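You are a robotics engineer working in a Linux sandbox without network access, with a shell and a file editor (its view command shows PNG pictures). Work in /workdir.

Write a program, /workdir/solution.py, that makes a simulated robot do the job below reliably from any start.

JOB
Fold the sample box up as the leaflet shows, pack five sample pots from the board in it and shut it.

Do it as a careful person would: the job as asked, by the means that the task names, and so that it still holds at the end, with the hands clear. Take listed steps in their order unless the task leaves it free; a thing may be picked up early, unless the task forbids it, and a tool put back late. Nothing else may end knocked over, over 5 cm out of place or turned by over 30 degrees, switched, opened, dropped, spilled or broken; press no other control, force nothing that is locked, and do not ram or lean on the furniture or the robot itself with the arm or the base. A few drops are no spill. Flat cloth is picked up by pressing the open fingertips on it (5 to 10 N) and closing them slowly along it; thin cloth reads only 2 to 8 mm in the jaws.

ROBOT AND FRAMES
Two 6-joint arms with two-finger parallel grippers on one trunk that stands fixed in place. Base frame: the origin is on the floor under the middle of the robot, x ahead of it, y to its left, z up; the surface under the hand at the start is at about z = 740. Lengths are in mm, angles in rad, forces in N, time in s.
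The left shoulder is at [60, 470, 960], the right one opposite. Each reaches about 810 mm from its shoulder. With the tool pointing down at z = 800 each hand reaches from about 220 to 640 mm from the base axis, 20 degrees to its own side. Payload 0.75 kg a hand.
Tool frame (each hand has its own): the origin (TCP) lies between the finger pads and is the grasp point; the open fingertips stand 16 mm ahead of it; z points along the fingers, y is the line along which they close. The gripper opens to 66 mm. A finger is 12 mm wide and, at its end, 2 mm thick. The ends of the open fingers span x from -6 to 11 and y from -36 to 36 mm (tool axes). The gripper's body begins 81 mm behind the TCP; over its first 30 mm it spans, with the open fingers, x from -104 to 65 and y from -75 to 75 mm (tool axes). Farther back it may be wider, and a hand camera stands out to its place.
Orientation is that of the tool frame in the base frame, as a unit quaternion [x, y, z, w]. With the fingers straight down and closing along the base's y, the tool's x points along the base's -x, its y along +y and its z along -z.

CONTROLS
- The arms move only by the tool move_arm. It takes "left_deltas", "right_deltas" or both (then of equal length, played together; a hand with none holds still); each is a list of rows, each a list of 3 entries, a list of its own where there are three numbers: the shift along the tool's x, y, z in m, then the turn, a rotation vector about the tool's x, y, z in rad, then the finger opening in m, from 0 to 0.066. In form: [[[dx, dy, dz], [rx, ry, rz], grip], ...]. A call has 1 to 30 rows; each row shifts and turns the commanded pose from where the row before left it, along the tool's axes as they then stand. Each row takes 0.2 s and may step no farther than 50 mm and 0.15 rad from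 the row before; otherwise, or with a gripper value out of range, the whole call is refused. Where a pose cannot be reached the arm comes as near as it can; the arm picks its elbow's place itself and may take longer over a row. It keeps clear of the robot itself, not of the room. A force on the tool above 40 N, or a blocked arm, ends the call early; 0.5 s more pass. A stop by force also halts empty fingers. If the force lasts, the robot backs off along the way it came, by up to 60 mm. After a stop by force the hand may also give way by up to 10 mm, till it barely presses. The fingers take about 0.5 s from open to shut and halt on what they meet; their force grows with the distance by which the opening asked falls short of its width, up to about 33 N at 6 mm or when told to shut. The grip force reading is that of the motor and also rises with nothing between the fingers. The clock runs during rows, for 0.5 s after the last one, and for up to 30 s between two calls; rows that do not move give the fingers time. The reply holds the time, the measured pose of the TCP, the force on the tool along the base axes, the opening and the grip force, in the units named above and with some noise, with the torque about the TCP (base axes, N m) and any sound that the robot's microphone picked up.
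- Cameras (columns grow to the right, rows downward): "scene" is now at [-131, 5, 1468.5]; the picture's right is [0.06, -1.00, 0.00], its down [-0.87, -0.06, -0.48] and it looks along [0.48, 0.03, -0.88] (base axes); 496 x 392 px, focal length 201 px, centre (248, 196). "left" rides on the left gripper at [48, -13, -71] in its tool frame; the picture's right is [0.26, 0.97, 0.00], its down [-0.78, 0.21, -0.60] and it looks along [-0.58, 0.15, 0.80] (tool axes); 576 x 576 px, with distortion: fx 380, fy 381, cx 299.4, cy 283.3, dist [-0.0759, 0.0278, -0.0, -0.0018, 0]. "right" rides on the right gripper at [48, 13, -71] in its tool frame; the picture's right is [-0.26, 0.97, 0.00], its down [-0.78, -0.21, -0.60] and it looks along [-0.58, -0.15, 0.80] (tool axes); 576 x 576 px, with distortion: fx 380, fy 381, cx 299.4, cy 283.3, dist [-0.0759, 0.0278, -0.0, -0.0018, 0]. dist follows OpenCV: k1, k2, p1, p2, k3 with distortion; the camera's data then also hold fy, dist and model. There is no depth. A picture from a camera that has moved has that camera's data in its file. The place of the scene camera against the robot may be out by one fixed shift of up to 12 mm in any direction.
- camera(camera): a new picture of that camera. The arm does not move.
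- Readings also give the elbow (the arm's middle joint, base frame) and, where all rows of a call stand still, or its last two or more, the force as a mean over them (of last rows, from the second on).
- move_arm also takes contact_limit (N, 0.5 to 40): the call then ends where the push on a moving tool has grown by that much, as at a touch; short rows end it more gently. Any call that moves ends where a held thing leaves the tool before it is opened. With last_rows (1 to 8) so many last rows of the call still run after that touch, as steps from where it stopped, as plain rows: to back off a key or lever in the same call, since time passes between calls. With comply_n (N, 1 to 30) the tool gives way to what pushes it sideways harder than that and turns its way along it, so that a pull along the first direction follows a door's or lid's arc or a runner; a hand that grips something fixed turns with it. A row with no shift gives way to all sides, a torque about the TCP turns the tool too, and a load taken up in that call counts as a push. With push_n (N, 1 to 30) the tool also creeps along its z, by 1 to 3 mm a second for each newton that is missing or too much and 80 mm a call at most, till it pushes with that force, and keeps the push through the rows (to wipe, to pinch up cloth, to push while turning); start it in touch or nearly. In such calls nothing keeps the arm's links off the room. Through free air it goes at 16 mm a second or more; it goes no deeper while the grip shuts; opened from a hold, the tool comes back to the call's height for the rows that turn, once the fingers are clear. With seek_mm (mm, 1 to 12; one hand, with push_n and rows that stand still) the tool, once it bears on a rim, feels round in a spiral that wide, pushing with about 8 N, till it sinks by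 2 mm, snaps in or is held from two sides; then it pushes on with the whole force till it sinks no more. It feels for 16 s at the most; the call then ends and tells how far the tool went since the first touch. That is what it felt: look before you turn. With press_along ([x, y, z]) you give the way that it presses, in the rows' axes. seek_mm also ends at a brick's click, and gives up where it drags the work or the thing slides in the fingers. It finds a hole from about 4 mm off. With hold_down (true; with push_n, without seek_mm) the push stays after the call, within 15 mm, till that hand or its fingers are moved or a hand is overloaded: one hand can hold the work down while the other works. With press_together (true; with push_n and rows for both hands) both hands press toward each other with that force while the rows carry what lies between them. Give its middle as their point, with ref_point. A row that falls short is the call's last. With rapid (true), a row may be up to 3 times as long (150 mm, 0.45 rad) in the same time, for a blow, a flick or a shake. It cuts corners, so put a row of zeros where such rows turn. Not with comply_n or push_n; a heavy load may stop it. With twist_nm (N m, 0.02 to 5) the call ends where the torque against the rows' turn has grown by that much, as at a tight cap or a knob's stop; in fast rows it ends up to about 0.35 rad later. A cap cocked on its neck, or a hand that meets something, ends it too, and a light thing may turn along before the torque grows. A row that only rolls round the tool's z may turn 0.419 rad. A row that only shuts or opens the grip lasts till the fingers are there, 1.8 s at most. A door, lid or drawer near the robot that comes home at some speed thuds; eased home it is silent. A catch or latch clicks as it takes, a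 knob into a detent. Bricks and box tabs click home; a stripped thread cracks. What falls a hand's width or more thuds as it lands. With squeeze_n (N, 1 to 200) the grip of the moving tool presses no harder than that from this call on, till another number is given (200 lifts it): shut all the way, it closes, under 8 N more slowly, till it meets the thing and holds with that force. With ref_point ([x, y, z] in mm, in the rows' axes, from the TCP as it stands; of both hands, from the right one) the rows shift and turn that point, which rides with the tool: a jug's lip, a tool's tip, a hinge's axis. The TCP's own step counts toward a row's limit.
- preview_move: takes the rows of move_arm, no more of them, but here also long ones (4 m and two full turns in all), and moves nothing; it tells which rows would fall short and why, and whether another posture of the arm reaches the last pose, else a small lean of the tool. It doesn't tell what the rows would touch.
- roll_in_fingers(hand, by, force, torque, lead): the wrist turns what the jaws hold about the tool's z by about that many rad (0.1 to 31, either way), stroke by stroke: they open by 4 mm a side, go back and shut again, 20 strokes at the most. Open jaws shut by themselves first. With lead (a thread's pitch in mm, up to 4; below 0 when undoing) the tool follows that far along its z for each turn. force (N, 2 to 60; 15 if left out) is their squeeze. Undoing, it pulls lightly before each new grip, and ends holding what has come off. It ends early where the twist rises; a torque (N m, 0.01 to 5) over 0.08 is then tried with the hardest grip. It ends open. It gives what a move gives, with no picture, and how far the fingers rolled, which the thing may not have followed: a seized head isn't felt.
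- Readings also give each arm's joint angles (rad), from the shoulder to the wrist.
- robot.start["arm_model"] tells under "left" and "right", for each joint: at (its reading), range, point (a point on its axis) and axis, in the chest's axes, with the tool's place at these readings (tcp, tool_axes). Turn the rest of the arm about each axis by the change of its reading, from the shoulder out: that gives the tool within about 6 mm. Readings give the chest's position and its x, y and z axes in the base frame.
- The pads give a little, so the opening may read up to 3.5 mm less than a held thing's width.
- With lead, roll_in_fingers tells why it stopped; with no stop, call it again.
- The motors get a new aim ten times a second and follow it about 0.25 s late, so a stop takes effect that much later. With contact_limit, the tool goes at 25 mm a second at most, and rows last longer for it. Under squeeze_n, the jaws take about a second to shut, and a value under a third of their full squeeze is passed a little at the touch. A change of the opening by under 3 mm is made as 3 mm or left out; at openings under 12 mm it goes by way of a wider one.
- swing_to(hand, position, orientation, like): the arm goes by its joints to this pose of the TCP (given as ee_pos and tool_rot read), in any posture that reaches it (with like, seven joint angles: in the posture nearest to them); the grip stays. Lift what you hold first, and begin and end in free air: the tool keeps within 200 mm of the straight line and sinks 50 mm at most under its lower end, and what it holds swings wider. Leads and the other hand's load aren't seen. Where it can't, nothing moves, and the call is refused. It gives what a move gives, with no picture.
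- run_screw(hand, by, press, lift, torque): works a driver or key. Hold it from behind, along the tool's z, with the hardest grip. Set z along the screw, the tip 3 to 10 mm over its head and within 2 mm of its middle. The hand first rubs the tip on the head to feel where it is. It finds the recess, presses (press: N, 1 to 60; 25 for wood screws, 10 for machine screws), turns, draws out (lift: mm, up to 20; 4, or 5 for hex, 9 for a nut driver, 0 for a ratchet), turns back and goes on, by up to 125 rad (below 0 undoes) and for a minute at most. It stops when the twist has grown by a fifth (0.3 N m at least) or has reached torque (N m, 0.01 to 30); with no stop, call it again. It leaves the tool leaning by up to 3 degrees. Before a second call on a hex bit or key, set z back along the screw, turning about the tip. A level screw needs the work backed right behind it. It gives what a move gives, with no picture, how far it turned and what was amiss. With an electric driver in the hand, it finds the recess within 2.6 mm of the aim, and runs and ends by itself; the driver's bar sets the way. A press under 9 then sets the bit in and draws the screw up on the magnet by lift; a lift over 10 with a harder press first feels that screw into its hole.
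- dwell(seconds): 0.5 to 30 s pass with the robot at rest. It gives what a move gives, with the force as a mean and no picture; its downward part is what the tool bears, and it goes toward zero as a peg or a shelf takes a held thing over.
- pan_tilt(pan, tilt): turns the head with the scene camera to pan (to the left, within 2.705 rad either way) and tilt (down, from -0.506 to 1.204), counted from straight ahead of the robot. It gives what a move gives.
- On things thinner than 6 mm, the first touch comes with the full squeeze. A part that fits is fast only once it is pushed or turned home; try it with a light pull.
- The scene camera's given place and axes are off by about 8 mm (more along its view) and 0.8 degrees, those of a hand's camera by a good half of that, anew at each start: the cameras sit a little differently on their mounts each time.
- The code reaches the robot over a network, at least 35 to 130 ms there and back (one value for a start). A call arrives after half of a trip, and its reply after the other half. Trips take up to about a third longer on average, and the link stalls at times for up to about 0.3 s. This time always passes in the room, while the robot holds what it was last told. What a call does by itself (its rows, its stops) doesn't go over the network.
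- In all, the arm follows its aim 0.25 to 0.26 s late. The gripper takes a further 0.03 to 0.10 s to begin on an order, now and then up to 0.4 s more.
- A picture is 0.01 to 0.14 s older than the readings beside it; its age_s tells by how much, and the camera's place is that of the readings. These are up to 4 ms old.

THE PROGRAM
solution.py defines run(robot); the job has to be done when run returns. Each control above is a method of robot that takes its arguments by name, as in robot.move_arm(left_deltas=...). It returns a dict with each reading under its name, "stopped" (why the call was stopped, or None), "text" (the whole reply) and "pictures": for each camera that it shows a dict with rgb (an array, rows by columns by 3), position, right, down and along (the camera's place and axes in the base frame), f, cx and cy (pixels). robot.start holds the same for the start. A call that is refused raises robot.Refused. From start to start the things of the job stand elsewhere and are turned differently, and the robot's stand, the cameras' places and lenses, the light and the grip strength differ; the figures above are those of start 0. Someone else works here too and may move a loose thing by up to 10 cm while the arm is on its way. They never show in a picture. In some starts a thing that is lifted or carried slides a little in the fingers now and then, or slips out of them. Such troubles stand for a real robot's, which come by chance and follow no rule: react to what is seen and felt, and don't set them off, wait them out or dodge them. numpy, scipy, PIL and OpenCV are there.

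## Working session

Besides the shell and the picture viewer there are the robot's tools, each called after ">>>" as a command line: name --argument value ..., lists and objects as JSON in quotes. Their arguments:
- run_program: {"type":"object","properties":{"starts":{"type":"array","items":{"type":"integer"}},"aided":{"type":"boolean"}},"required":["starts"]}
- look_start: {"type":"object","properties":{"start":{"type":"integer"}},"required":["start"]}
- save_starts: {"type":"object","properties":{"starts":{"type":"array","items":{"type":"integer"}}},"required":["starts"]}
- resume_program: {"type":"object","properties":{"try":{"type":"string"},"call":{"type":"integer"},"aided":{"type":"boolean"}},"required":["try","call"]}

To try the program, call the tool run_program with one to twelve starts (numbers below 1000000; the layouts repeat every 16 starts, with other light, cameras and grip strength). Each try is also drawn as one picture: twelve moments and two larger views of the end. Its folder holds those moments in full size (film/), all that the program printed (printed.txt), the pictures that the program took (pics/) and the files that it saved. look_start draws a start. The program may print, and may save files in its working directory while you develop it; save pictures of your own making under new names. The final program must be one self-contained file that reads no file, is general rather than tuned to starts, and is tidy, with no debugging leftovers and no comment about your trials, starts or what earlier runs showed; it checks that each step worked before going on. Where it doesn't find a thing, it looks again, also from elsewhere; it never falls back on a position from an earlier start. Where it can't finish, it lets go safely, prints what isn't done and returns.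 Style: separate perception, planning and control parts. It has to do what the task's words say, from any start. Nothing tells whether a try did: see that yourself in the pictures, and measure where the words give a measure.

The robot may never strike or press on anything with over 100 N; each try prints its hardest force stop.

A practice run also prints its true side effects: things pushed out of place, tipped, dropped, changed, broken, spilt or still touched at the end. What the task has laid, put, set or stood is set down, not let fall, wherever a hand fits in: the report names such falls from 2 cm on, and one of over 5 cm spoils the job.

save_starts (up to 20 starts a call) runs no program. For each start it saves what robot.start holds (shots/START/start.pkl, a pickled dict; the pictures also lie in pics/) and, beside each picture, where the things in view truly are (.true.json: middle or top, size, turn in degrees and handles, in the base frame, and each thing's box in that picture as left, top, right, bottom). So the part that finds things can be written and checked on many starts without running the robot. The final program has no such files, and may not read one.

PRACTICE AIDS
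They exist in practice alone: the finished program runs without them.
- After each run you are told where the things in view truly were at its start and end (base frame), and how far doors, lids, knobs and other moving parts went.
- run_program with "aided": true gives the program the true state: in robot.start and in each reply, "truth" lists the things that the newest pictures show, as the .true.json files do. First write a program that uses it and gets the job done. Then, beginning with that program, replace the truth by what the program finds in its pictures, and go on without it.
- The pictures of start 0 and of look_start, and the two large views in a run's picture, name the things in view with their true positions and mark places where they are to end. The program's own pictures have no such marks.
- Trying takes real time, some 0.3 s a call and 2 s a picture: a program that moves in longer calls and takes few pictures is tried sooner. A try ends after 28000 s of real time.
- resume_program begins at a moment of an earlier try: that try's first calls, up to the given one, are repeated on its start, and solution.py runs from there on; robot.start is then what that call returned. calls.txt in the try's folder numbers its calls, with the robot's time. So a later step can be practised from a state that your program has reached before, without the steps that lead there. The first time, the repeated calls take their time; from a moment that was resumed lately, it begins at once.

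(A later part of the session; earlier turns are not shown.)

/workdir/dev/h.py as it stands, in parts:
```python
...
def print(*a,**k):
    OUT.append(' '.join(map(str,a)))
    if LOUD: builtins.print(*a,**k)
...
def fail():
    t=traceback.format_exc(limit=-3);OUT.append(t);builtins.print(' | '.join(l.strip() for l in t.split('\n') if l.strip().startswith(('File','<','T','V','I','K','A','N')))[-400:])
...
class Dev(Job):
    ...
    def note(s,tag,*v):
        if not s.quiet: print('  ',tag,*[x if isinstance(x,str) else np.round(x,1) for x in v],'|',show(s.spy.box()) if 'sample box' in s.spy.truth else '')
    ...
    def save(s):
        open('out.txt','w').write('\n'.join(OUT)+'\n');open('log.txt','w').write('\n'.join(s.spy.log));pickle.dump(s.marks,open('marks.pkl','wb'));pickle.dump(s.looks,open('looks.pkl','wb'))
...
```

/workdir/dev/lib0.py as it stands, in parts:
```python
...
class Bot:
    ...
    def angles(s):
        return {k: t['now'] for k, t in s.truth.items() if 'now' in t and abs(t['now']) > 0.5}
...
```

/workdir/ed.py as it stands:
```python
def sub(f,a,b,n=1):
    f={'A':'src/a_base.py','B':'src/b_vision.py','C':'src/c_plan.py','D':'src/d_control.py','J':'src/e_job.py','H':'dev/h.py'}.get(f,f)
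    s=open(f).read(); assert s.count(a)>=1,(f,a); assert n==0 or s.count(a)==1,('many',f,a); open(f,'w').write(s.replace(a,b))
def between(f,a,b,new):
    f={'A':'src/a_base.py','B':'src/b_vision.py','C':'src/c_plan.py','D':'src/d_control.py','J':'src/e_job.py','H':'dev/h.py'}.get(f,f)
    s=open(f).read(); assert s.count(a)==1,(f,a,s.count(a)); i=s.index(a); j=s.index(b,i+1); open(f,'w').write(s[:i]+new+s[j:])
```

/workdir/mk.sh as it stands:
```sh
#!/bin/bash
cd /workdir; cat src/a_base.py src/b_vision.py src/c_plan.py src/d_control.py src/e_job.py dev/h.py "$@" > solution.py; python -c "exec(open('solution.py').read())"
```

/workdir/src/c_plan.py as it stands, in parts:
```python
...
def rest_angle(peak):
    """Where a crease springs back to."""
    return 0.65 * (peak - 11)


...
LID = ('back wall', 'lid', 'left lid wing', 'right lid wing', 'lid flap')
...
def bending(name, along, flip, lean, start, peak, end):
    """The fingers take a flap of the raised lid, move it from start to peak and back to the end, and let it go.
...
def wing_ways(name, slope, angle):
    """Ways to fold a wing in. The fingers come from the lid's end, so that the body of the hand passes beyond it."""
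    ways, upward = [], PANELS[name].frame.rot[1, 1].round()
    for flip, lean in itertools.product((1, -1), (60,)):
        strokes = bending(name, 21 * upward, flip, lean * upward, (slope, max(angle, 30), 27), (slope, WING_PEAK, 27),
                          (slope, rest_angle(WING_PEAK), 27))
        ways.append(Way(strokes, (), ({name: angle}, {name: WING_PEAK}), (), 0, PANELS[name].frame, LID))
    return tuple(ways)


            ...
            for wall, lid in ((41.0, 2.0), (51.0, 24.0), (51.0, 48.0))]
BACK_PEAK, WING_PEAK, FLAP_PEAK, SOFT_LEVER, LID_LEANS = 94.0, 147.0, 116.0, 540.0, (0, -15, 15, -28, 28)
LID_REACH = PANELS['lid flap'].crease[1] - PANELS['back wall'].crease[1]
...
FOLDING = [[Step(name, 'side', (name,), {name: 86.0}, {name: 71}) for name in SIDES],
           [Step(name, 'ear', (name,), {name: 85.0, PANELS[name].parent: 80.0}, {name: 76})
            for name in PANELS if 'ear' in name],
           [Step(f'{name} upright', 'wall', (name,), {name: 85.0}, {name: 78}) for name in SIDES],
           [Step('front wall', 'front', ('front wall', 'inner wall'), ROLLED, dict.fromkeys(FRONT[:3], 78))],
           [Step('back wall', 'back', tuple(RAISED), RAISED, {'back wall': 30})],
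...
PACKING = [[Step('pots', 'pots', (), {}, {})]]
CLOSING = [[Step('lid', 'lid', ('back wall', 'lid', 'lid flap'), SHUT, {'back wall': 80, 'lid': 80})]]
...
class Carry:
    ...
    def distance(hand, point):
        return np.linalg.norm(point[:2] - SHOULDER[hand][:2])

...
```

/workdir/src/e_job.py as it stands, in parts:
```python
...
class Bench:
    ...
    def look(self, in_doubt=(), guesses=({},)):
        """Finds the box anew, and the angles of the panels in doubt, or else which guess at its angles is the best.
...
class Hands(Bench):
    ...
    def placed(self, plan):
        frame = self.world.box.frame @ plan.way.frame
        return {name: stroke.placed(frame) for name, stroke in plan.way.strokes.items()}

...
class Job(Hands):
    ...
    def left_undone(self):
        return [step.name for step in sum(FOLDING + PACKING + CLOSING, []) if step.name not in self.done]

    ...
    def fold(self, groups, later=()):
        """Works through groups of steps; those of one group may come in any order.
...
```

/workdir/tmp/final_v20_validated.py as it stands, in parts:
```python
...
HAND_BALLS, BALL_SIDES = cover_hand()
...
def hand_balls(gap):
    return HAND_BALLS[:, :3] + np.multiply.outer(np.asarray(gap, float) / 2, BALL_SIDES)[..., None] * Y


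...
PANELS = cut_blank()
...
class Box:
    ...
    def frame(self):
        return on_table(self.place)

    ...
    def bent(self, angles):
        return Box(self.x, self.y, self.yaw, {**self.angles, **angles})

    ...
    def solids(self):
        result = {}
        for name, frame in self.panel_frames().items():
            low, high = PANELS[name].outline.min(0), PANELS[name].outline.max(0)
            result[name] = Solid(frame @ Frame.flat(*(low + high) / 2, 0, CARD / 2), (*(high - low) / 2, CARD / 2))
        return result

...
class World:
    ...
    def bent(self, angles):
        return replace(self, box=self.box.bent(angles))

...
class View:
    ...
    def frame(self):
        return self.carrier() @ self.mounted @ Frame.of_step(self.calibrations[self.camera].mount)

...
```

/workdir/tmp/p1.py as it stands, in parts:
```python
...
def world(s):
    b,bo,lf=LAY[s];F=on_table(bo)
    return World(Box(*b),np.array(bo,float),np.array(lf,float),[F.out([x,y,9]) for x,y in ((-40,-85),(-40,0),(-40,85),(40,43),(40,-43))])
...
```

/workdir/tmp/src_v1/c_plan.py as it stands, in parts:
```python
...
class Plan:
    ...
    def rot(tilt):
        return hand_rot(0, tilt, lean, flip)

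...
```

```bash
cd /workdir && for d in runs/116_start100 runs/116_start101 runs/116_start104 runs/116_start107 runs/116_start109; do grep -h "LW:" $d/out.txt | grep -v "   fit" | cut -c1-150 | sed 's/ *|.*\(.LW:[-0-9]*\).*/ \1/' | tr '\n' ';' | tr -s ' '; echo; done; cat src/d_control.py
```

```text
 rock -0.8 -2.7 223.0 32.0 RLW:44; rock 0.7 -4.6 223.0 28.4 RLW:69; the flap is no 2.2 RLW:58; the flap has l 2.0 RLW:129; peak RLW:172; seen 99.9 RLW:102; rock -1.0 -2.5 -26.0 24.5 LLW:44; rock -2.6 -3.9 -26.0 24.2 LLW:65; the flap is no 3.9 LLW:51; the flap has l 2.0 LLW:128; peak LLW:172; seen 94.5 LLW:102; the wing is no 2.4 LLW:88; the wing has l 2.4 LLW:90; seen 36.0 6.5 LLW:88;
 rock -1.0 -2.9 -62.0 25.0 RLW:44; rock -1.3 -4.3 -62.0 24.2 RLW:66; the flap is no 2.2 RLW:58; the flap has l 1.8 RLW:128; peak RLW:170; seen 102.5 RLW:101; rock 3.0 -6.5 265.0 31.2 LLW:44; rock -4.9 -4.4 265.0 28.7 LLW:65; rock -7.4 -6.5 265.0 24.8 LLW:89; the flap is no 1.8 LLW:59; the flap has l 1.8 LLW:128; peak LLW:170; seen 99.8 LLW:100; the wing is no 2.2 RLW:89;
 rock 0.9 -3.7 268.0 28.0 RLW:45; rock 0.5 -7.1 268.0 25.7 RLW:64; the flap is no 3.1 RLW:53; the flap has l 2.0 RLW:130; peak RLW:172; seen 100.1 RLW:102; rock -2.2 -3.4 -73.0 27.0 LLW:42; rock -0.9 -5.7 -73.0 25.1 LLW:65; the flap is no 2.0 LLW:58; the flap has l 1.7 LLW:129; peak LLW:167; seen 98.1 LLW:99; the wing is no 2.0 RLW:91; the wing has l 2.4 RLW:88; seen 40.0 4.3 RLW:91;
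 rock -1.1 -2.7 60.0 26.5 RLW:44; rock -1.4 -3.5 60.0 27.8 RLW:67; the flap is no 4.7 RLW:50; the flap has l 2.0 RLW:127; peak RLW:171; seen 100.0 RLW:101; rock -0.7 -2.7 251.0 28.5 LLW:44; rock -0.7 -4.2 251.0 28.7 LLW:68; the flap is no 5.9 LLW:44; the flap has l 2.3 LLW:128; peak LLW:171; seen 101.2 LLW:101; the wing is no 2.3 RLW:91; the wing has l 2.3 RLW:88; seen 36.0 6.5 RLW:90;
 rock -0.1 -3.8 335.0 21.7 LLW:43; rock -0.9 -5.4 335.0 24.5 LLW:65; the flap is no 2.0 LLW:58; the flap has l 1.7 LLW:128; peak LLW:172; seen 98.7 LLW:102; rock -1.1 -3.8 -143.0 25.6 RLW:42; rock -1.9 -4.4 -143.0 24.1 RLW:63; the flap is no 2.0 RLW:58; the flap has l 1.7 RLW:127; peak RLW:170; seen 99.1 RLW:100; the wing is no 2.0 RLW:91; the wing has l 2.4 RLW:88; seen 40.0 2.2 RLW:92;


# ======================================================================================================================
# Control
# ======================================================================================================================

SAG = np.array([0.0, 2.1, 2.0, 6.0, 3.0, 0.0]) / 1000
FRICTION = np.array([0.3, 5.6, 4.5, 2.3, 3.3, 2.5]) / 1000
FRICTION_PER_LOAD = np.array([0.0, 1.0, 1.0, 5.0, 3.0, 0.0]) / 1000
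ROW_SHIFT, ROW_TURN, ROW_JOINT, ROWS_PER_CALL, MOST_PAUSES, MOST_ERROR = 42.0, 0.14, 0.17, 30, 8, 9.0


@dataclass
class Servo:
    """What is known of one arm: the joint angles ordered and aimed at, and the way that each joint last went."""
    ordered: np.ndarray
    aim: np.ndarray
    grip: float
    drift: np.ndarray = field(default_factory=lambda: np.zeros(6))


class Rig:
    """Moves the soft arms to true poses, allowing for their calibration, sag, friction and load."""

    def __init__(self, robot):
        self.robot, self.reading, self.clicks = robot, robot.start, 0
        self.calibration = first_calibrations(robot.start)
        self.servo = {hand: Servo(self.read_joints(hand), self.read_joints(hand), self.gap(hand)) for hand in HANDS}

    def forget_calibration(self):
        self.calibration = first_calibrations(self.robot.start)

    def read_joints(self, hand):
        return read_joints(self.reading, hand)

    def joints(self, hand):
        return self.read_joints(hand) + self.calibration[hand].joints

    def gap(self, hand):
        return read_gap(self.reading, hand)

    def balls(self, hand):
        return Arm(hand, self.joints(hand)).balls(self.gap(hand))[None]

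    def force(self, hand):
        return np.array(self.reading[hand + '_ft_force'], float)

    def pose(self, hand, side=0):
        """Where the hand truly is, as a stroke of one pose."""
        arm, gap = Arm(hand, self.joints(hand)), self.gap(hand)
        tip = arm.tcp + self.calibration[hand].shift + arm.rot @ fingertip(arm.rot, side, gap)
        return Stroke.of_tip(tip, arm.rot, gap, side, self.servo[hand].grip)

    def locate(self, hand, stroke):
        """Where the point of the hand truly is that the stroke's last pose has as its tip."""
        now = self.pose(hand)
        return now.tcp[0] + now.rot[0] @ stroke.rot[-1].T @ (stroke.tip[-1] - stroke.tcp[-1])

    def within_reach(self, hand, stroke):
        return joint_room(solve_arm(hand, stroke.tcp - self.calibration[hand].shift, stroke.rot)) > -15

    def follow(self, hand, stroke, **options):
        """Plays a stroke; tells whether it ran to its end."""
        calibration = self.calibration[hand]
        if not self.within_reach(hand, stroke).all():
            raise Trouble(f'a pose is beyond the reach of the {hand} arm')
        joints = solve_arm(hand, stroke.tcp - calibration.shift, stroke.rot)
        load = Arm(hand, joints).torques(stroke.tip - calibration.shift, stroke.force)
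        return self.follow_joints(hand, joints, stroke.grip, load, **options)

    def follow_joints(self, hand, joints, grips, load=0.0, carrying=False, **options):
        """Unless a thing is being carried, it is no reason to stop that the fingers lose touch."""
        servo, other = self.servo[hand], self.servo[OTHER[hand]]
        orders, grips = self.orders_for(hand, joints, load), np.broadcast_to(grips, len(joints))
        done, pauses = 0, 0
        while done < len(orders):
            rows, served, kept = [], [], other.ordered
            for number in range(done, len(orders)):
                more = self.rows_between(hand, servo.ordered, orders[number], grips[number])
                if len(rows) + len(more) > ROWS_PER_CALL and rows:
                    break
                rows, served = rows + more, served + [number] * len(more)
                servo.ordered, servo.grip = orders[number], float(grips[number])
            done = served[-1] + 1
            if not self.call('move_arm', **{hand + '_deltas': rows}, **options):
                row, pauses = re.search(r'row (\d+).*left the tool', self.reading['stopped']), pauses + 1
                if carrying or not row or pauses > MOST_PAUSES:
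                    return False
                self.restore(OTHER[hand], kept)
                done = min(served[int(row[1]) - 1] + 1, len(orders) - 1)
        return True

    def orders_for(self, hand, joints, load):
        servo, aims = self.servo[hand], joints - self.calibration[hand].joints
        weights = Arm(hand, joints).weight_torques()
        orders = aims + load / JOINT_STIFFNESS - SAG * weights
        for aim, order, weight in zip(aims, orders, weights):
            servo.drift, servo.aim = np.clip(servo.drift + (aim - servo.aim) / 0.004, -1, 1), aim
            order += servo.drift * (FRICTION + FRICTION_PER_LOAD * np.abs(weight))
        return np.clip(orders, JOINT_RANGE[:, 0] + 0.002, JOINT_RANGE[:, 1] - 0.002)

    def restore(self, hand, order):
        """Gives a hand back the order that a stop has taken from it."""
        servo = self.servo[hand]
        rows, servo.ordered = self.rows_between(hand, servo.ordered, order, servo.grip), order
        self.call('move_arm', **{hand + '_deltas': rows})

    @staticmethod
    def rows_between(hand, start, end, grip):
        for count in itertools.count(max(1, int(np.ceil(np.abs(end - start).max() / ROW_JOINT)))):
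            arm = Arm(hand, np.linspace(start, end, count + 1))
            back = np.swapaxes(arm.rot[:-1], 1, 2)
            shifts, turns = rotate(back, np.diff(arm.tcp, axis=0)), to_rotvec(back @ arm.rot[1:])
            if np.linalg.norm(shifts, axis=1).max() <= ROW_SHIFT and np.linalg.norm(turns, axis=1).max() <= ROW_TURN:
                return [[list(shift / 1000), list(by), float(grip) / 1000] for shift, by in zip(shifts, turns)]

    def call(self, control, **arguments):
        try:
            self.reading = getattr(self.robot, control)(**arguments)
        except self.robot.Refused as refusal:
            for hand in HANDS:
                self.lose_step(hand)
            raise Trouble(f'{control} was refused: {refusal}') from None
        self.clicks += str(self.reading.get('heard')).count('click')
        if self.reading['stopped']:
            for hand in HANDS:
                self.lose_step(hand)
        return not self.reading['stopped']

    def lose_step(self, hand):
        """After a stop the robot holds the arm where it is, without pushing; its aim is no longer known exactly."""
        self.servo[hand].ordered = self.read_joints(hand) - SAG * Arm(hand, self.joints(hand)).weight_torques()

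    def regain_step(self, hand):
        """In free air, sets the robot's aim to the one on record, which rows can only change by steps."""
        arm = Arm(hand, self.servo[hand].ordered)
        with contextlib.suppress(Trouble):
            self.call('swing_to', hand=hand, position=arm.tcp.tolist(), like=list(self.reading[hand + '_joint angles']),
                      orientation=Rotation.from_matrix(arm.rot).as_quat().tolist())

    def move(self, hand, stroke, **options):
        if not self.follow(hand, stroke, **options):
            raise Trouble(f'the {hand} hand was stopped: {self.reading["stopped"]}')

    def wait(self, seconds):
        self.call('dwell', seconds=seconds)

    def touch(self, hand, stroke):
        """Follows a stroke that ends on a level surface, and sets the hand's height by it; tells the error found."""
        calibration = self.calibration[hand]
        self.move(hand, stroke)
        error = self.locate(hand, stroke)[2] - stroke.tip[-1, 2]
        if abs(error) > MOST_ERROR:
            raise Trouble(f'the {hand} hand has not come down where it should')
        calibration.shift, self.servo[hand].aim = calibration.shift - Z * error, self.read_joints(hand)
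        return error

    def press(self, hand, pose, newtons):
        """Feels for the level surface that the pose names, from just above it, and presses a fingertip on it."""
        calibration, shift = self.calibration[hand], self.calibration[hand].shift
        try:
            error = self.touch(hand, pose[[0] * 3].shifted(vectors(0, 0, [6, 3, 1])) + pose.pushing(-3 * Z))
            error += self.touch(hand, pose[[0, 0]].pushing(-newtons * Z))
            if abs(error) > MOST_ERROR or self.force(hand)[2] < newtons / 4:
                raise Trouble(f'the {hand} hand does not press where it should')
        except Trouble:
            calibration.shift = shift
            raise

    def picture(self, camera):
        self.wait(0.5)
        reply = self.robot.camera(camera=camera)
        return View(camera, reply['pictures'][camera], self.reading, self.calibration)
```

```bash
cd /workdir && cat > tmp/w1.py <<'EOF'
exec(open('tmp/p1.py').read().split("if __name__")[0])
name='right lid wing';up=PANELS[name].frame.rot[1,1].round()
box=Box(0,0,0).bent({'back wall':41,'lid':0})
sol=box.solids()
def clear(lean,radius,along,flip,angle):
    s=bending(name,along*up,flip,lean*up,(41,30,radius),(41,angle,radius),(41,angle,radius))['sink'][0].placed(box.frame@PANELS[name].frame)
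    b=hand_balls(3.0)@s.rot[0].T+s.tcp[0];r=HAND_BALLS[:,3];f=BALL_SIDES!=0
    return [ (sol[n].distance(b)-r)[m].min() for n in('lid','lid flap') for m in (f,~f)],np.degrees(np.arccos(-s.rot[0,2,2]))
for lean,radius,along in [(60,27,21),(60,33,26),(50,33,26),(45,33,26),(40,33,26),(35,33,26),(30,33,26),(20,33,26)]:
  for flip in(1,-1):
    print(lean,radius,along,flip,*[f"{a}:{np.round(clear(lean,radius,along,flip,a)[0]).astype(int)}" for a in (137,147,152,157,162)],round(clear(lean,radius,along,flip,155)[1]))
EOF
python tmp/w1.py; grep -n "^3[45][0-9] " runs/122_start100/log.txt | cut -c1-150
```

```text
60 27 21 1 137:[ 5 32 -1 -5] 147:[-1 32 -8 -5] 152:[ -4  32 -11  -7] 157:[ -7  25 -12  -3] 162:[ -9  17 -13  -6] 43
60 27 21 -1 137:[ 5 29  2 -3] 147:[ 0 28 -5 -7] 152:[ -3  28  -9 -11] 157:[ -6  28 -13  -8] 162:[ -9  28 -13  -8] 43
60 33 26 1 137:[ 9 38  3  1] 147:[ 3 37 -4  0] 152:[-1 37 -8 -2] 157:[ -4  29 -13  -1] 162:[ -8  22 -12  -1] 43
60 33 26 -1 137:[ 9 35  6  2] 147:[ 3 33 -2 -5] 152:[ 0 33 -6 -5] 157:[ -4  33 -11  -5] 162:[ -7  33 -12  -3] 43
50 33 26 1 137:[12 31 10  2] 147:[  5  27   1 -12] 152:[ 1 27 -4 -7] 157:[ -2  25  -9 -12] 162:[ -6  14 -13  -5] 45
50 33 26 -1 137:[12 28 12  1] 147:[  5  22   3 -12] 152:[ 2 22 -2 -6] 157:[ -2  22  -7 -14] 162:[ -6  23 -12  -5] 45
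45 33 26 1 137:[12 27 13  2] 147:[  6  21   4 -12] 152:[ 2 22 -2 -6] 157:[ -2  21  -7 -14] 162:[ -6  13 -12  -5] 46
45 33 26 -1 137:[12 25 14  4] 147:[  7  16   5 -11] 152:[ 3 16  0 -9] 157:[ -1  15  -5 -12] 162:[ -6  16 -11  -7] 46
40 33 26 1 137:[12 24 15  4] 147:[  7  15   6 -10] 152:[ 3 15  1 -8] 157:[ -1  15  -5 -12] 162:[ -6  12 -11  -7] 48
40 33 26 -1 137:[12 23 16  8] 147:[  8   9   7 -13] 152:[  4   9   2 -11] 157:[  0   9  -4 -14] 162:[ -5   9 -10  -8] 48
35 33 26 1 137:[12 22 17  8] 147:[  8   9   8 -13] 152:[  4   8   3 -11] 157:[  0   8  -3 -14] 162:[-5  9 -9 -8] 50
35 33 26 -1 137:[12 21 18 11] 147:[  8   4   9 -10] 152:[  5   1   4 -13] 157:[  0   2  -2 -13] 162:[ -5   2  -8 -10] 50
30 33 26 1 137:[12 21 19 12] 147:[  8   3  10 -10] 152:[  5   1   5 -12] 157:[  0   2  -2 -12] 162:[-5  1 -8 -9] 53
30 33 26 -1 137:[12 21 19 14] 147:[ 8 -1 10 -8] 152:[  5  -6   5 -14] 157:[  0  -4  -1 -11] 162:[ -5  -6  -7 -11] 53
20 33 26 1 137:[12 22 22 18] 147:[ 8 -2 13 -5] 152:[  6 -14   7 -12] 157:[ 1 -6  1 -9] 162:[ -5 -11  -6 -11] 58
20 33 26 -1 137:[12 21 23 20] 147:[ 8  0 13 -4] 152:[  6 -12   8 -14] 157:[ 1 -5  2 -8] 162:[ -4 -12  -5 -10] 58
47:340 move_arm l [282.1 213.8 910.1] F[ 1. -3. -2.] g66.0 13
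48:341 swing_to  0
49:342 dwell  0
50:343 camera  0
51:344 move_arm l [324.1 202.  856.1] F[-2.  3.  2.] g66.0 4
52:345 move_arm l [327.6 198.6 863.2] F[ 1. -1. -2.] g3.6 6
53:346 move_arm l [375.6 210.3 872.8] F[-1.  0.  2.] g2.6 24
54:347 dwell  0
55:348 move_arm l [348.1 194.  875.2] F[ 4. -3. -2.] g2.0 12
56:349 move_arm l [340.3 205.5 935.1] F[ 1.  0. -2.] g34.0 7
57:350 move_arm l [ 439.9  218.6 1031.5] F[-4.  2. -2.] g66.0 13
58:351 dwell  0
59:352 camera  0
60:353 swing_to  0
61:354 swing_to  0
62:355 move_arm l [ 470.8  126.6 1026.4] F[ 6. -5.  2.] g66.0 29
63:356 move_arm l [ 473.6   81.5 1047.9] F[ 6. -5.  1.] g66.0 15
64:357 dwell  0
65:358 camera  0
66:359 move_arm l [ 529.    84.  1053.9] F[-7.  5. -3.] g66.0 7
```

```bash
cd /workdir && sed -n 1,330p src/b_vision.py
```

```text
# ======================================================================================================================
# Perception: models of the things are laid over the pictures and moved until their edges match
# ======================================================================================================================

# How the logarithms of red, green and blue rise from the surroundings into a thing; UNKNOWN takes any change.
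CARD_TONE, BOARD_TONE, WHITE_TONE, UNKNOWN = np.array([[-1.2, 3.4, -1.2], [-3, 6.3, -3], [0, 0, 0.8], [0, 0, 0]])
ANY_TONES = np.array([[0, 1, 0], [-1, 2, -1], [1.5, 0, -1.5]], np.float32)
CLEAR_EDGE = 0.2
JOINT_DOUBT = np.radians([0.5, 1.2, 1.5, 2.0, 3.0, 2.0])
MOUNT_DOUBT = {'scene': (8, 8, 8, 0.8, 0.8, 0.8), 'left': (4, 4, 4, 0.3, 0.3, 0.3), 'right': (4, 4, 4, 0.3, 0.3, 0.3)}
POSE_DOUBT = (0.8, 0.8, 0.8, 0.2, 0.2, 0.2)
SEARCHED = (440, 0), (250, 560)


@dataclass
class Calibration:
    """Where a camera is said to sit on its hand, and how the arm and the camera differ from what is said."""
    seat: Frame = None
    joints: np.ndarray = field(default_factory=lambda: np.zeros(6))
    shift: np.ndarray = field(default_factory=lambda: np.zeros(3))
    mount: np.ndarray = field(default_factory=lambda: np.zeros(6))


def read_pose(reading, hand):
    return np.array(reading[hand + '_ee_pos'], float), Rotation.from_quat(reading[hand + '_tool_rot']).as_matrix()


def read_joints(reading, hand):
    return solve_arm(hand, *read_pose(reading, hand))


def read_gap(reading, hand):
    return float(np.clip(reading[hand + '_finger_gap'], 0, FULL_GAP))


def read_camera(picture):
    axes = Rotation.from_matrix(np.column_stack([picture['right'], picture['down'], picture['along']]))
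    return Frame(np.array(picture['position'], float), axes.as_matrix())


def first_calibrations(start):
    seats = {hand: Frame(*read_pose(start, hand)).inverse() @ read_camera(start['pictures'][hand]) for hand in HANDS}
    return {camera: Calibration(seats.get(camera)) for camera in ('scene',) + HANDS}


class View:
    """One picture and the place of the camera that took it."""

    def __init__(self, camera, picture, reading, calibrations):
        self.camera, self.calibrations = camera, calibrations
        self.tones = np.log(cv2.GaussianBlur(picture['rgb'].astype(np.float32), (0, 0), 0.8) + 10)
        self.focal = np.array([picture['f'], picture.get('fy', picture['f'])])
        self.centre = np.array([picture['cx'], picture['cy']])
        self.distortion = np.array(picture.get('dist', np.zeros(5)), float)
        self.joints = {hand: read_joints(reading, hand) for hand in HANDS}
        self.gaps = {hand: read_gap(reading, hand) for hand in HANDS}
        self.mounted = calibrations[camera].seat or read_camera(picture)
        if camera in HANDS:
            tool = read_camera(picture) @ self.mounted.inverse()
            self.joints[camera] = solve_arm(camera, tool.origin, tool.rot)
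        self.nudge = np.zeros(6)
        self.blind = self.find_blind()

    def carrier(self):
        """The true frame of the hand that carries the camera."""
        if self.camera not in HANDS:
            return Frame.flat(0, 0, 0)
        calibration = self.calibrations[self.camera]
        arm = Arm(self.camera, self.joints[self.camera] + calibration.joints)
        return Frame(arm.tcp + calibration.shift, arm.rot) @ Frame.of_step(self.nudge)

    def frame(self):
        return self.carrier() @ self.mounted @ Frame.of_step(self.calibrations[self.camera].mount)

    def project(self, points):
        """Pixels of points given in the camera's frame."""
        flat = points[..., :2] / np.maximum(points[..., 2:], 1)
        x, y = flat[..., 0], flat[..., 1]
        k1, k2, p1, p2, _ = self.distortion
        r2 = np.minimum(x * x + y * y, 2.5)
        skew = np.stack([2 * p1 * x * y + p2 * (r2 + 2 * x * x), p1 * (r2 + 2 * y * y) + 2 * p2 * x * y], -1)
        return (flat * (1 + k1 * r2 + k2 * r2 * r2)[..., None] + skew) * self.focal + self.centre

    def rays(self, pixels):
        matrix = np.array([[self.focal[0], 0, self.centre[0]], [0, self.focal[1], self.centre[1]], Z])
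        flat = cv2.undistortPoints(np.asarray(pixels, float).reshape(-1, 1, 2), matrix, self.distortion)[:, 0]
        return unit(vectors(*flat.T, 1)) @ self.frame().rot.T

    def find_blind(self, cell=4):
        """The pixels in which the robot itself, or the rim of the picture, is in the way."""
        rows, columns = self.tones.shape[:2]
        grid = np.stack(np.meshgrid(np.arange(cell / 2, columns, cell), np.arange(cell / 2, rows, cell)), -1)
        eye, rays = self.frame().origin, self.rays(grid)
        blind = PLINTH.hides(eye, eye + 1500 * rays, 6)
        for hand in HANDS:
            if hand == self.camera:
                centres, radii = self.carrier().out(hand_balls(self.gaps[hand])) - eye, HAND_BALLS[:, 3] + 3
                centres, radii = centres[BALL_SIDES != 0], radii[BALL_SIDES != 0]
            else:
                arm = Arm(hand, self.joints[hand] + self.calibrations[hand].joints)
                centres, radii = arm.balls(self.gaps[hand]) - eye, BALL_RADII + 8
            ahead = np.maximum(rays @ centres.T, 0)
            blind |= ((centres ** 2).sum(-1) - ahead ** 2 < radii ** 2).any(-1)
        blind = cv2.resize(blind.reshape(grid.shape[:2]).astype(np.uint8), (columns, rows), interpolation=0)
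        return np.pad(blind[3:-3, 3:-3], 3, constant_values=1) > 0

    def index(self, pixels):
        rows, columns = self.blind.shape
        return (np.clip(pixels[..., 1] + 0.5, 0, rows - 1).astype(int),
                np.clip(pixels[..., 0] + 0.5, 0, columns - 1).astype(int))

    def match(self, inner, outer, tone):
        """For each row of pairs of points in the camera's frame, how well the pairs lie across edges."""
        inner, outer = self.index(self.project(inner)), self.index(self.project(outer))
        strength = edge_strength(self.tones[inner] - self.tones[outer], tone) / CLEAR_EDGE
        return (np.clip(strength - 0.4, -0.4, 1) * ~(self.blind[inner] | self.blind[outer])).mean(-1)


def edge_strength(change, tone):
    strength = (change * tone).sum(-1)
    if tone.any(-1).all():
        return strength
    return np.where(tone.any(-1), strength, np.linalg.norm(change @ ANY_TONES.T, axis=-1))


@dataclass
class Edges:
    """Points on the edges of a thing, each with the way along and out of the edge, its tone and the part it is on."""
    points: np.ndarray
    along: np.ndarray
    outward: np.ndarray
    tone: np.ndarray
    part: np.ndarray

    @staticmethod
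    def of_outline(corners, step, tone, part=0, closed=True):
        """For corners that run counterclockwise round a flat face."""
        corners = np.asarray(corners, float)
        ends = np.roll(corners, -1, axis=0)
        normal = unit(np.cross(corners - corners[0], ends - corners[0]).sum(0))
        points, along = [], []
        for a, b in zip(corners, ends if closed else ends[:-1]):
            count = int(np.linalg.norm(b - a) / step + 0.3)
            points += [a + (b - a) * (i + 0.5) / count for i in range(count)]
            along += [unit(b - a)] * count
        return Edges(np.array(points), np.array(along), np.cross(along, normal), np.tile(tone, (len(points), 1)),
                     np.full(len(points), part))

    def __len__(self):
        return len(self.points)

    def __add__(self, other):
        return Edges(*(np.concatenate(pair) for pair in zip(vars(self).values(), vars(other).values())))

    def __getitem__(self, chosen):
        return Edges(*(part[chosen] for part in vars(self).values()))

    def placed(self, frames):
        origins, rots = np.array([f.origin for f in frames])[self.part], np.array([f.rot for f in frames])[self.part]
        return Edges(rotate(rots, self.points) + origins, rotate(rots, self.along), rotate(rots, self.outward),
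                     self.tone, np.zeros_like(self.part))


class Shape:
    """A rigid thing on the table, with the numbers that place it: x, y and yaw."""

    def __init__(self, values, outline=None):
        self.values, self.outline = np.array(values, float), outline

    def frames(self, view):
        return [on_table(self.values[:3])]

    def edges(self, view):
        return self.outline


def trace_blank():
    """The edges of all panels, and for each point on a crease the number of the panel that turns about it."""
    def rectangle(xs, ys):
        return vectors(np.take(sorted(xs), (0, 1, 1, 0)), np.take(sorted(ys), (0, 0, 1, 1)), CARD)

    names, traced, creases = list(PANELS), [], []
    for number, (name, panel) in enumerate(PANELS.items()):
        corners = vectors(*panel.outline.T, CARD)
        if cv2.contourArea(panel.outline.astype(np.float32), oriented=True) < 0:
            corners = corners[::-1]
        edges = Edges.of_outline(corners, 5, CARD_TONE, number)
        crease = np.zeros(len(edges), int)
        for other, neighbour in enumerate(PANELS.values()):
            beyond = (edges.points + 1.2 * edges.outward)[:, :2]
            meets = [cv2.pointPolygonTest(neighbour.outline.astype(np.float32), tuple(p), False) > 0 for p in beyond]
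            if other != number:
                crease[meets] = max(number, other)
        if name == 'inner wall':
            on_tab = (np.abs(np.abs(edges.points[:, 0]) - np.mean(TAB_SPAN)) < np.ptp(TAB_SPAN) / 2)
            edges.points[on_tab & (edges.outward[:, 1] < -0.9), 1] -= TAB_LENGTH
        traced.append(edges)
        creases.append(crease)
    for side in (-1, 1):
        slot = Edges.of_outline(rectangle(np.multiply(side, SLOT_SPAN), SLOT_ROW), 4, -CARD_TONE, names.index('base'))
        traced.append(slot)
        creases.append(np.zeros(len(slot), int))
    return sum(traced[1:], traced[0]), np.concatenate(creases)


BLANK_EDGES, BLANK_CREASES = trace_blank()


class BoxShape(Shape):
    """The box, with the angle of every panel after its place. Panels in doubt, and what hangs on them, are left out."""

    def __init__(self, box, in_doubt=()):
        super().__init__(np.r_[box.place, list(box.angles.values())])
        self.shown = np.array([not set(lineage(name)) & set(in_doubt) for name in PANELS])

    @property
    def box(self):
        return Box(*self.values[:3], dict(zip(list(PANELS)[1:], self.values[3:])))

    def frames(self, view):
        return list(self.box.panel_frames().values())

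    def edges(self, view):
        frames, eye = self.frames(view), view.frame().origin
        angles = np.r_[90.0, self.values[3:]]
        marked = (np.abs(angles[BLANK_CREASES]) > 30) & self.shown[BLANK_CREASES] & self.shown[BLANK_EDGES.part]
        edges, creased = BLANK_EDGES[marked], BLANK_CREASES[marked] > 0
        raised = np.array([frame.rot[2, 2] < 0.97 or frame.out(PANELS[name].frame.origin)[2] > TABLE_Z + 8
                           for name, frame in zip(PANELS, frames)])[edges.part]
        edges.tone[raised | creased] = UNKNOWN
        edges.points[raised, 2] = CARD / 2
        placed = edges.placed(frames)
        near = placed.points + 5 * unit(eye - placed.points)
        hidden = [solid.hides(eye, near) & (edges.part != part)
                  for part, solid in enumerate(self.box.solids().values()) if self.shown[part]]
        return edges[~np.any(hidden, axis=0)]


class PotShape(Shape):
    """A pot, placed by x, y, an idle yaw and the height of its foot over the table."""

    def frames(self, view):
        return [Frame.flat(*self.values[:2], 0, TABLE_Z + self.values[3])]

    def edges(self, view):
        circle = np.linspace(0, 360, 36, endpoint=False)
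        outward = vectors(cosd(circle), sind(circle), 0)
        rim = Edges(POT_RADIUS * outward + POT_HEIGHT * Z, np.cross(Z, outward), outward,
                    np.tile(WHITE_TONE, (len(circle), 1)), np.zeros(len(circle), int))
        rim.points[outward @ self.frames(view)[0].into(view.frame().origin) > POT_RADIUS, 2] -= POT_LID
        return rim


class Fingers(Shape):
    """The two open fingers of the hand that carries the camera."""

    def frames(self, view):
        return [view.carrier()]

    def edges(self, view):
        lines = []
        for side in (-1, 1):
            inner, outer = vectors([-1.14, 9.12], side * (view.gaps[view.camera] / 2 - 0.18), TIP_AHEAD)
            corners = [inner + vectors(-10.2, 2.4 * side, -30), inner, outer, outer + vectors(5, 10.7 * side, -25)]
            lines.append(Edges.of_outline(corners, 1.6, UNKNOWN, closed=False))
        return lines[0] + lines[1]


class Sighting:
    """One thing in one view: where its edges should show, and where edges do show nearby."""

    def __init__(self, view, shape, screens=()):
        self.view, self.shape, self.screens = view, shape, screens

    def visible(self):
        edges = self.shape.edges(self.view)
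        points, frame = edges.placed(self.shape.frames(self.view)).points, self.view.frame()
        local = frame.into(points)
        seen = local[:, 2] > 20
        if not isinstance(self.shape, Fingers):
            seen &= ~self.view.blind[self.view.index(self.view.project(local))]
        for solid in self.screens:
            seen &= ~solid.hides(frame.origin, points)
        return edges[seen]

    def pixels(self, offset=0.0):
        points = self.edges.placed(self.shape.frames(self.view)).points
        return self.view.project(self.view.frame().into(points + offset))

    def measure(self, reach):
        self.edges = self.visible()
        placed, pixels = self.edges.placed(self.shape.frames(self.view)), self.pixels()
        self.normals = unit(self.pixels(placed.along) - pixels)[:, ::-1] * (1, -1)
        self.normals *= np.sign(((self.pixels(placed.outward) - pixels) * self.normals).sum(-1) + 1e-9)[:, None]
        self.found, self.weights = pixels, np.zeros(len(pixels))
        if not len(pixels):
            return
        steps = np.arange(-reach - 1.5, reach + 1.6, 0.5)
        line = (pixels[:, None] + steps[:, None] * self.normals[:, None]).astype(np.float32)
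        tones = cv2.remap(self.view.tones, line, None, cv2.INTER_LINEAR, borderMode=cv2.BORDER_REPLICATE)
        strength, steps = edge_strength(tones[:, :-4] - tones[:, 4:], self.edges.tone[:, None]), steps[2:-2]
        best = np.argmax((strength * np.exp(-0.5 * (steps / reach) ** 2))[:, 1:-1], axis=1) + 1
        before, peak, after = (strength[np.arange(len(best)), best + k] for k in (-1, 0, 1))
        between = np.clip((before - after) / np.minimum(before + after - 2 * peak, -1e-6) / 2, -1, 1)
        self.found = pixels + (steps[best] + between / 2)[:, None] * self.normals
        self.weights = np.clip(2 * peak / CLEAR_EDGE - 0.3, 0, 1)

    def misses(self):
        return ((self.found - self.pixels()) * self.normals).sum(-1)

    def agreement(self):
        """For each visible point of an edge, how far the picture bears it out."""
        self.measure(4)
        return self.weights * (np.abs(self.misses()) < 2.2)


def adjust(sightings, unknowns, reaches):
    """Changes the unknowns, given as (values, expected values, doubts), till the models' edges match the pictures."""
    free = [(values, i, mean, doubt) for values, means, doubts in unknowns
            for i, (mean, doubt) in enumerate(zip(np.broadcast_to(means, len(values)).tolist(), doubts)) if doubt > 0]
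    for reach in reaches:
        for sighting in sightings:
            sighting.measure(reach)
        misses = np.concatenate([s.misses() for s in sightings])
        weights = np.concatenate([s.weights for s in sightings])
        slopes = np.zeros((len(misses), len(free)))
        for column, (values, i, _, doubt) in enumerate(free):
            values[i] += doubt / 100
```

```bash
cd /workdir && sed -n 470,535p src/b_vision.py; sed -n '/def check/,/def pack/p' tmp/src_v20/e_job.py; sed -n '/def fold_back/,/def fold_lid/p' tmp/src_v20/e_job.py;  sed -n '/^class Step/,/^CLOSING/p' tmp/src_v20/c_plan.py
```

```text
    after = search(view, shape, grid(around(place[0], 114, 6), around(place[1], 114, 6), around(place[2], 30, 3)), 6, 3)
    return shape.values if after > before + 0.1 else place


def find_leaflet(view):
    """The place of the leaflet, which faces the robot, or None."""
    shape = Shape([600, 400, -90], Edges.of_outline(LEAFLET_SHEET, 8, WHITE_TONE))
    places = grid(np.arange(300, 950, 16.0), np.arange(-800, 800, 16.0), np.arange(-150, -29, 5.0))
    if search(view, shape, places, 16, 5) < 0.4:
        return None
    adjust([Sighting(view, shape)], [(shape.values, shape.values, (10, 10, 4))], (3, 2))
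    return shape.values


def find_world(view, box):
    """The things around the blank, or None if the pots on their board do not show."""
    pots = find_pots(view, *SEARCHED, 2 * BOARD_HALF[2], 0.5)[:POT_COUNT]
    return World(box, find_board(view, pots), find_leaflet(view), pots) if len(pots) > 2 else None


def fit_box(view, box, screens, reaches=(12, 8, 5, 3), in_doubt=()):
    """Fits a box that is nearly right to a view, and tells how well the view bears it out, from 0 to 1."""
    shape = BoxShape(box, in_doubt)
    sighting = Sighting(view, shape, screens)
    doubts = [6, 6, 2] + [4 * (angle > 10) for angle in box.angles.values()]
    adjust([sighting], [(shape.values, shape.values.copy(), doubts), (view.nudge, 0, POSE_DOUBT)], reaches)
    agreement = sighting.agreement()
    weights = 1 + sighting.edges.tone.any(-1)
    return shape.box, (weights * agreement).sum() / (weights.sum() + 20)


def find_box(view, box, screens, reach, sweep, in_doubt=()):
    """Looks for the box, in the shape that it is held to have, within so many mm and degrees of its last place."""
    shape = BoxShape(box, in_doubt)
    step = np.linalg.norm(view.frame().origin - box.frame.origin) / 60
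    yaw_step = step / 2.5
    places = grid(around(box.x, reach, step), around(box.y, reach, step), around(box.yaw, sweep, yaw_step))
    search(view, shape, places, step, yaw_step)
    return fit_box(view, shape.box, screens, (6, 4, 3), in_doubt)


def find_angles(sights, screens, in_doubt):
    """The angles of the panels in doubt, each given with the most that it can be, from views and the box in them.

    Each panel hangs on the one before it, and the first two are looked for together. An edge of a picture that the
    rest of the box accounts for tells nothing about them."""
    def accounted_for(view, box):
        sighting = Sighting(view, BoxShape(box, in_doubt), screens)
        clear = sighting.agreement() > 0.5
        return cKDTree(sighting.pixels()[clear])

    def support(angles):
        total = 0.0
        for (view, box), known in zip(sights, knowns):
            sighting = Sighting(view, BoxShape(box.bent(angles), names[len(angles):]), screens)
            agreement = sighting.agreement()
            total += (agreement[moving[sighting.edges.part] & (known.query(sighting.pixels())[0] > 4)] - 0.6).sum()
        return total

    names, found, knowns = list(in_doubt), {}, [accounted_for(*sight) for sight in sights]
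    moving = np.array([bool(set(names) & set(lineage(name))) for name in PANELS])
    for group in filter(None, (names[:2], names[2:])):
        tried = grid(*(np.arange(0, in_doubt[name], min(2.0 + len(group), 300 / PANELS[name].length))
                       for name in group))
        found = max(({**found, **dict(zip(group, angles))} for angles in tried), key=support)
    return found
    def check(self, step):
        """Sees that the panels have stayed where the step has taken them. A lid that is shut hides the pots."""
        before, self.world = self.world.box, self.world.bent(step.result)
        view, seen = self.look()
        if step.kind == 'back':
            angles = find_angles([(view, seen)], self.world.screens(), step.doubts())
            seen, self.world = seen.bent(angles), self.world.bent(angles)
        if step.kind == 'lid':
            seen = seen.bent({'lid': 0.0} if len(self.pots_in_box(view)) > 1
                             else find_angles([(view, seen)], (), {'lid': 112}))
        self.note('seen', *[seen.angles[name] for name in step.panels])
        if not step.holds(seen) or apart(seen, before) > 2 * MOVED:
            raise Trouble(f'the {step.name} may not have stayed')

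    def pack(self):
    def fold_back(self, plan, step):
        rig, hand = self.rig, plan.hand
        strokes = self.begin(plan)
        rig.move(hand, strokes['descend'] + strokes['hold'], squeeze_n=12)
        self.expect(hand, *ONE_CARD, 'the wing is not between the fingers')
        rig.move(hand, strokes['rise'])
        rig.wait(SETTING_TIME)
        self.expect(hand, *ONE_CARD, 'the wing has left the fingers')
        rig.move(hand, strokes['sink'] + strokes['leave'])
        self.let_go(plan)

    def fold_lid(self, plan, step):
class Step:
    """A step of the job: the panels that it moves, the angles at which it leaves them, and the least that will do."""
    name: str
    kind: str
    panels: tuple
    result: dict
    least: dict

    def ways(self, box):
        for_panel = {'flap': flap_ways, 'ear': ear_ways, 'wall': wall_ways}
        if self.kind in for_panel:
            return for_panel[self.kind](self.panels[0])
        if self.kind == 'back':
            return back_ways(*(4 * round(box.angles[name] / 4) for name in self.panels))
        if self.kind == 'lid':
            return lid_ways(box.angles['back wall'] + box.angles['lid'] > 78)
        return {'front': front_ways, 'pots': pack_ways}[self.kind]()

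    def doubts(self):
        """For each panel that has to be looked for if the step goes wrong, the most that its angle can then be."""
        return {name: min(self.result[name] + 45, 112) for name in self.panels if self.kind != 'lid'}

    def guesses(self):
        """The shapes of the box to choose from if the step goes wrong. A lid that is not tucked in springs open."""
        return (*LID_OPEN, SHUT) if self.kind == 'lid' else ({},)

    def holds(self, box):
        return all(box.angles[name] >= least for name, least in self.least.items())


def flap_step(name, angle):
    return Step(name, 'flap', (name,), {name: angle}, {name: angle - 15})


FOLDING = [[flap_step(name, 86.0) for name in SIDES],
           [Step(name, 'ear', (name,), {name: 85.0, PANELS[name].parent: 80.0}, {name: 76})
            for name in PANELS if 'ear' in name],
           [Step(f'{name} upright', 'wall', (name,), {name: 85.0}, {name: 78}) for name in SIDES],
           [Step('front wall', 'front', ('front wall', 'inner wall'), ROLLED, dict.fromkeys(FRONT[:3], 78))],
           [flap_step('left lid wing', 100.0), flap_step('right lid wing', 100.0), flap_step('lid flap', 66.0)],
           [Step('back wall', 'back', ('back wall', 'lid'), {'back wall': 41.0, 'lid': 2.0}, {'back wall': 30})]]
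PACKING = [[Step('pots', 'pots', (), {}, {})]]
CLOSING = [[Step('lid', 'lid', ('back wall', 'lid', 'lid flap'), SHUT, {'back wall': 80, 'lid': 80})]]
```

```bash
cd /workdir && cat > tmp/e.py <<'EOF'
import sys; sys.path.insert(0,'tmp'); sys.path.insert(0,'.')
from ed import *
sub('C', """        strokes = bending(name, 21 * upward, flip, lean * upward, (slope, max(angle, 30), 27), (slope, WING_PEAK, 27),
                          (slope, rest_angle(WING_PEAK), 27))""", """        strokes = bending(name, 26 * upward, flip, lean * upward, (slope, max(angle, 15), 32), (slope, WING_PEAK, 32),
                          (slope, 90, 32))""")
sub('C', "94.0, 147.0, 116.0", "94.0, 163.0, 116.0")
EOF
python -c "exec(open('tmp/e.py').read())"
cat > dev/l7.py <<'EOF'
MOST_TROUBLES=3
class Dev7(Dev):
    def check(s,step):
        s.world=s.world.bent(step.result)
        s.look({},({},{}))
        t=s.spy.box()
        s.note('true',*[t.angles[n] for n in LID])
        s.world=s.world.bent({n:t.angles[n] for n in LID})
def run(robot):
    j=Dev7(robot);t=time.time()
    try: j.fold(FOLDING,PACKING+CLOSING)
    except Exception: fail()
    finally:
        builtins.print(len(j.done),'done',j.troubles,'troubles',j.left_undone()[:1],f'{time.time()-t:.0f}s');j.save()
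EOF
./mk.sh dev/l7.py;  (timeout 560 python tmp/p4.py "[0,1,2,3,4,5,6,7]" "[0]" > tmp/p4a.txt 2>&1 & timeout 560 python tmp/p4.py "[8,9,10,11,12,13,14,15]" "[0]" > tmp/p4b.txt 2>&1; wait; cat tmp/p4a.txt tmp/p4b.txt | sed 's/ .*FW/ FW/')
```

```text
0 FWl15[0] ->(332,144,-40)l BWl9 LLWl20 ->(319,142,-4)l RLWl18 LFl20 ->(317,141,-12)l Pl20 Ll18 15s
1 FWl13[0] ->(402,91,-10)l BWl20 LLWl17 ->(325,165,3)l RLWl9 LFl20 ->(322,133,-10)l Pl20 Ll18 15s
2 FWl13[1] ->(421,-0,18)ll BWl19 ->(570,126,139)l LLWr12 ->(510,137,79)ll RLWl20 LFl15 ->(374,47,-4)l Pl17 Ll15 16s
3 FWl-3[8] ->(335,131,-5)l BWl15 RLWl20 ->(365,139,-21)l LLWl20 LFl20 ->(338,138,-17)l Pl20 ->(338,138,-17) Ll7 14s
4 FWl15[0] ->(342,123,-22)l BWl9 LLWl20 ->(309,150,-0)l RLWl8 LFl13 ->(322,139,-11)l Pl20 Ll19 14s
5 FWl4[3] ->(420,101,-9)l BWl20 LLWl20 ->(329,159,-3)l RLWl20 LFl20 ->(417,88,-27)ll Pl18 Ll10 15s
6 FWl9[2] ->(362,162,1)l BWl8 RLWl14 ->(450,175,-2)l LLWl20 LFl20 ->(316,146,4)l Pl20 Ll14 14s
7 FWl6[2] ->(347,154,-2)l BWl10 RLWl19 ->(374,150,-20)l LLWl20 LFl20 ->(361,147,-20)l Pl20 Ll13 11s
8 FWl13[1] ->(409,118,-9)l BWl11 LLWl20 ->(323,145,-0)l RLWl10 LFl20 ->(322,131,-7)l Pl20 Ll18 14s
9 FWl6[2] ->(323,106,-9)l BWl9 RLWl18 ->(328,117,-24)l LLWl20 LFl20 ->(328,117,-23) Pl20 ->(328,117,-23) Ll8 15s
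10 FWl14[0] ->(328,36,-31)l BWl17 LLWl20 ->(312,137,-3)l RLWl11 LFl20 ->(318,144,-12)l Pl20 Ll19 13s
11 FWl0[3] ->(340,44,-5)l BWl19 ->(595,88,135)l LLWr20 RLWr13 ->(400,59,-7)l LFl20 ->(381,57,-8)l Pl18 Ll10 15s
12 FWl14[1] ->(329,38,-35)l BWl17 LLWl20 ->(313,115,-9)l RLWl20 LFl20 ->(312,114,-6) Pl20 Ll18 12s
13 FWl4[1] ->(445,136,33)ll BWl5 ->(446,155,50)l RLWl20 ->(584,215,63)l LLWl20 LFl15 ->(491,126,-161)l Pl17 Lr8 15s
14 FWl-7[8] ->(380,48,10)l BWl20 ->(575,227,69)l LLWl20 RLWl20 LFl15 ->(316,156,1)l Pl20 Ll15 13s
15 FWl15[3] ->(329,15,-41)l BWl13 LLWl20 ->(330,129,-5)l RLWl20 LFl20 ->(335,133,-14)l Pl20 Ll19 13s
```

>>> resume_program --try "116_start100" --call 293 --aided true

```text
start 100: the program ran to its end; ended at 1113 s after 129 calls; force stops 0; side effects: none; picture: runs/123_start100/film.png
truly, at the start (base frame, mm): sample box middle [350.0, 170.0, 741.0], turned -4.0 degrees; sample pot middle [398.0, -191.0, 761.0], turned 113.0 degrees; sample box inside top [350.0, 171.0, 743.0], turned -4.0 degrees; sample pot middle [347.0, -258.0, 761.0], turned 147.0 degrees; sample pot middle [295.0, -326.0, 761.0], turned -179.0 degrees; sample pot middle [257.0, -244.0, 761.0], turned 164.0 degrees; sample pot middle [309.0, -176.0, 761.0], turned 130.0 degrees; sample box inner wall middle [339.0, 16.0, 741.0], turned to -0.0 degrees (shut 90.0, open 0.0); sample box wall top middle [341.0, 43.0, 741.0], turned to -0.0 degrees (shut 90.0, open 0.0); sample box front wall middle [343.0, 71.0, 741.0], turned to -0.0 degrees (shut 90.0, open 0.0); sample box left front ear middle [217.0, 80.0, 741.0], turned to -0.0 degrees (shut 90.0, open 0.0); sample box right front ear middle [468.0, 60.0, 741.0], turned to -0.0 degrees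 (shut 90.0, open 0.0); sample box left side middle [225.0, 179.0, 741.0], turned to 0.0 degrees (shut 90.0, open 0.0); board middle [315.0, -234.0, 744.0], turned 143.0 degrees; sample box right side middle [476.0, 160.0, 741.0], turned to 0.0 degrees (shut 90.0, open 0.0); sample box back wall middle [358.0, 268.0, 741.0], turned to -0.0 degrees (shut 90.0, open 0.0)
truly, at the end (base frame, mm): sample box middle [397.0, 264.0, 741.0], turned 21.0 degrees; sample pot middle [396.0, -194.0, 761.0], turned 114.0 degrees; sample box inside top [396.0, 266.0, 743.0], turned 21.0 degrees; sample pot middle [346.0, -262.0, 761.0], turned 147.0 degrees; sample pot middle [295.0, -330.0, 761.0], turned -179.0 degrees; sample pot middle [256.0, -248.0, 761.0], turned 164.0 degrees; sample pot middle [307.0, -180.0, 761.0], turned 130.0 degrees; sample box lid flap middle [316.0, 475.0, 866.0], turned to 67.0 degrees (shut 90.0, open 0.0); sample box right lid wing middle [430.0, 453.0, 825.0], turned to 83.8 degrees (shut 90.0, open 0.0); sample box lid middle [335.0, 425.0, 807.0], turned to -0.3 degrees (shut 90.0, open 0.0); sample box left lid wing middle [245.0, 382.0, 825.0], turned to 83.9 degrees (shut 90.0, open 0.0); sample box right back ear middle [440.0, 359.0, 766.0], turned to 84.3 degrees (shut 90.0, open 0.0); sample box back wall middle [363.0, 353.0, 755.0], turned to 34.1 degrees (shut 90.0, open 0.0); sample box left back ear middle [301.0, 306.0, 766.0], turned to 83.9 degrees (shut 90.0, open 0.0); sample box right side middle [492.0, 301.0, 766.0], turned to 89.2 degrees (shut 90.0, open 0.0); box leaflet middle [641.0, 516.0, 873.0], turned -80.0 degrees
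truly, parts that move: sample box inner wall turns from 90 (shut) to 0 (open) degrees: -0 at the start, -0 to 97.3 on the way, 97.3 at the end; sample box wall top turns from 90 (shut) to 0 (open) degrees: -0 at the start, -0 to 81.8 on the way, 81.8 at the end; sample box front wall turns from 90 (shut) to 0 (open) degrees: -0 at the start, -0 to 89.5 on the way, 89.5 at the end; sample box left front ear turns from 90 (shut) to 0 (open) degrees: -0 at the start, -0 to 89.6 on the way, 89.6 at the end; sample box right front ear turns from 90 (shut) to 0 (open) degrees: -0 at the start, -0 to 89.6 on the way, 89.6 at the end; sample box left side turns from 90 (shut) to 0 (open) degrees: 0 at the start, 0 to 89 on the way, 89 at the end; sample box right side turns from 90 (shut) to 0 (open) degrees: 0 at the start, 0 to 89.3 on the way, 89.2 at the end; sample box back wall turns from 90 (shut) to 0 (open) degrees: -0 at the start, -0.3 to 89.7 on the way, 34.1 at the end
13 done 0 troubles ['pots'] 281s
```

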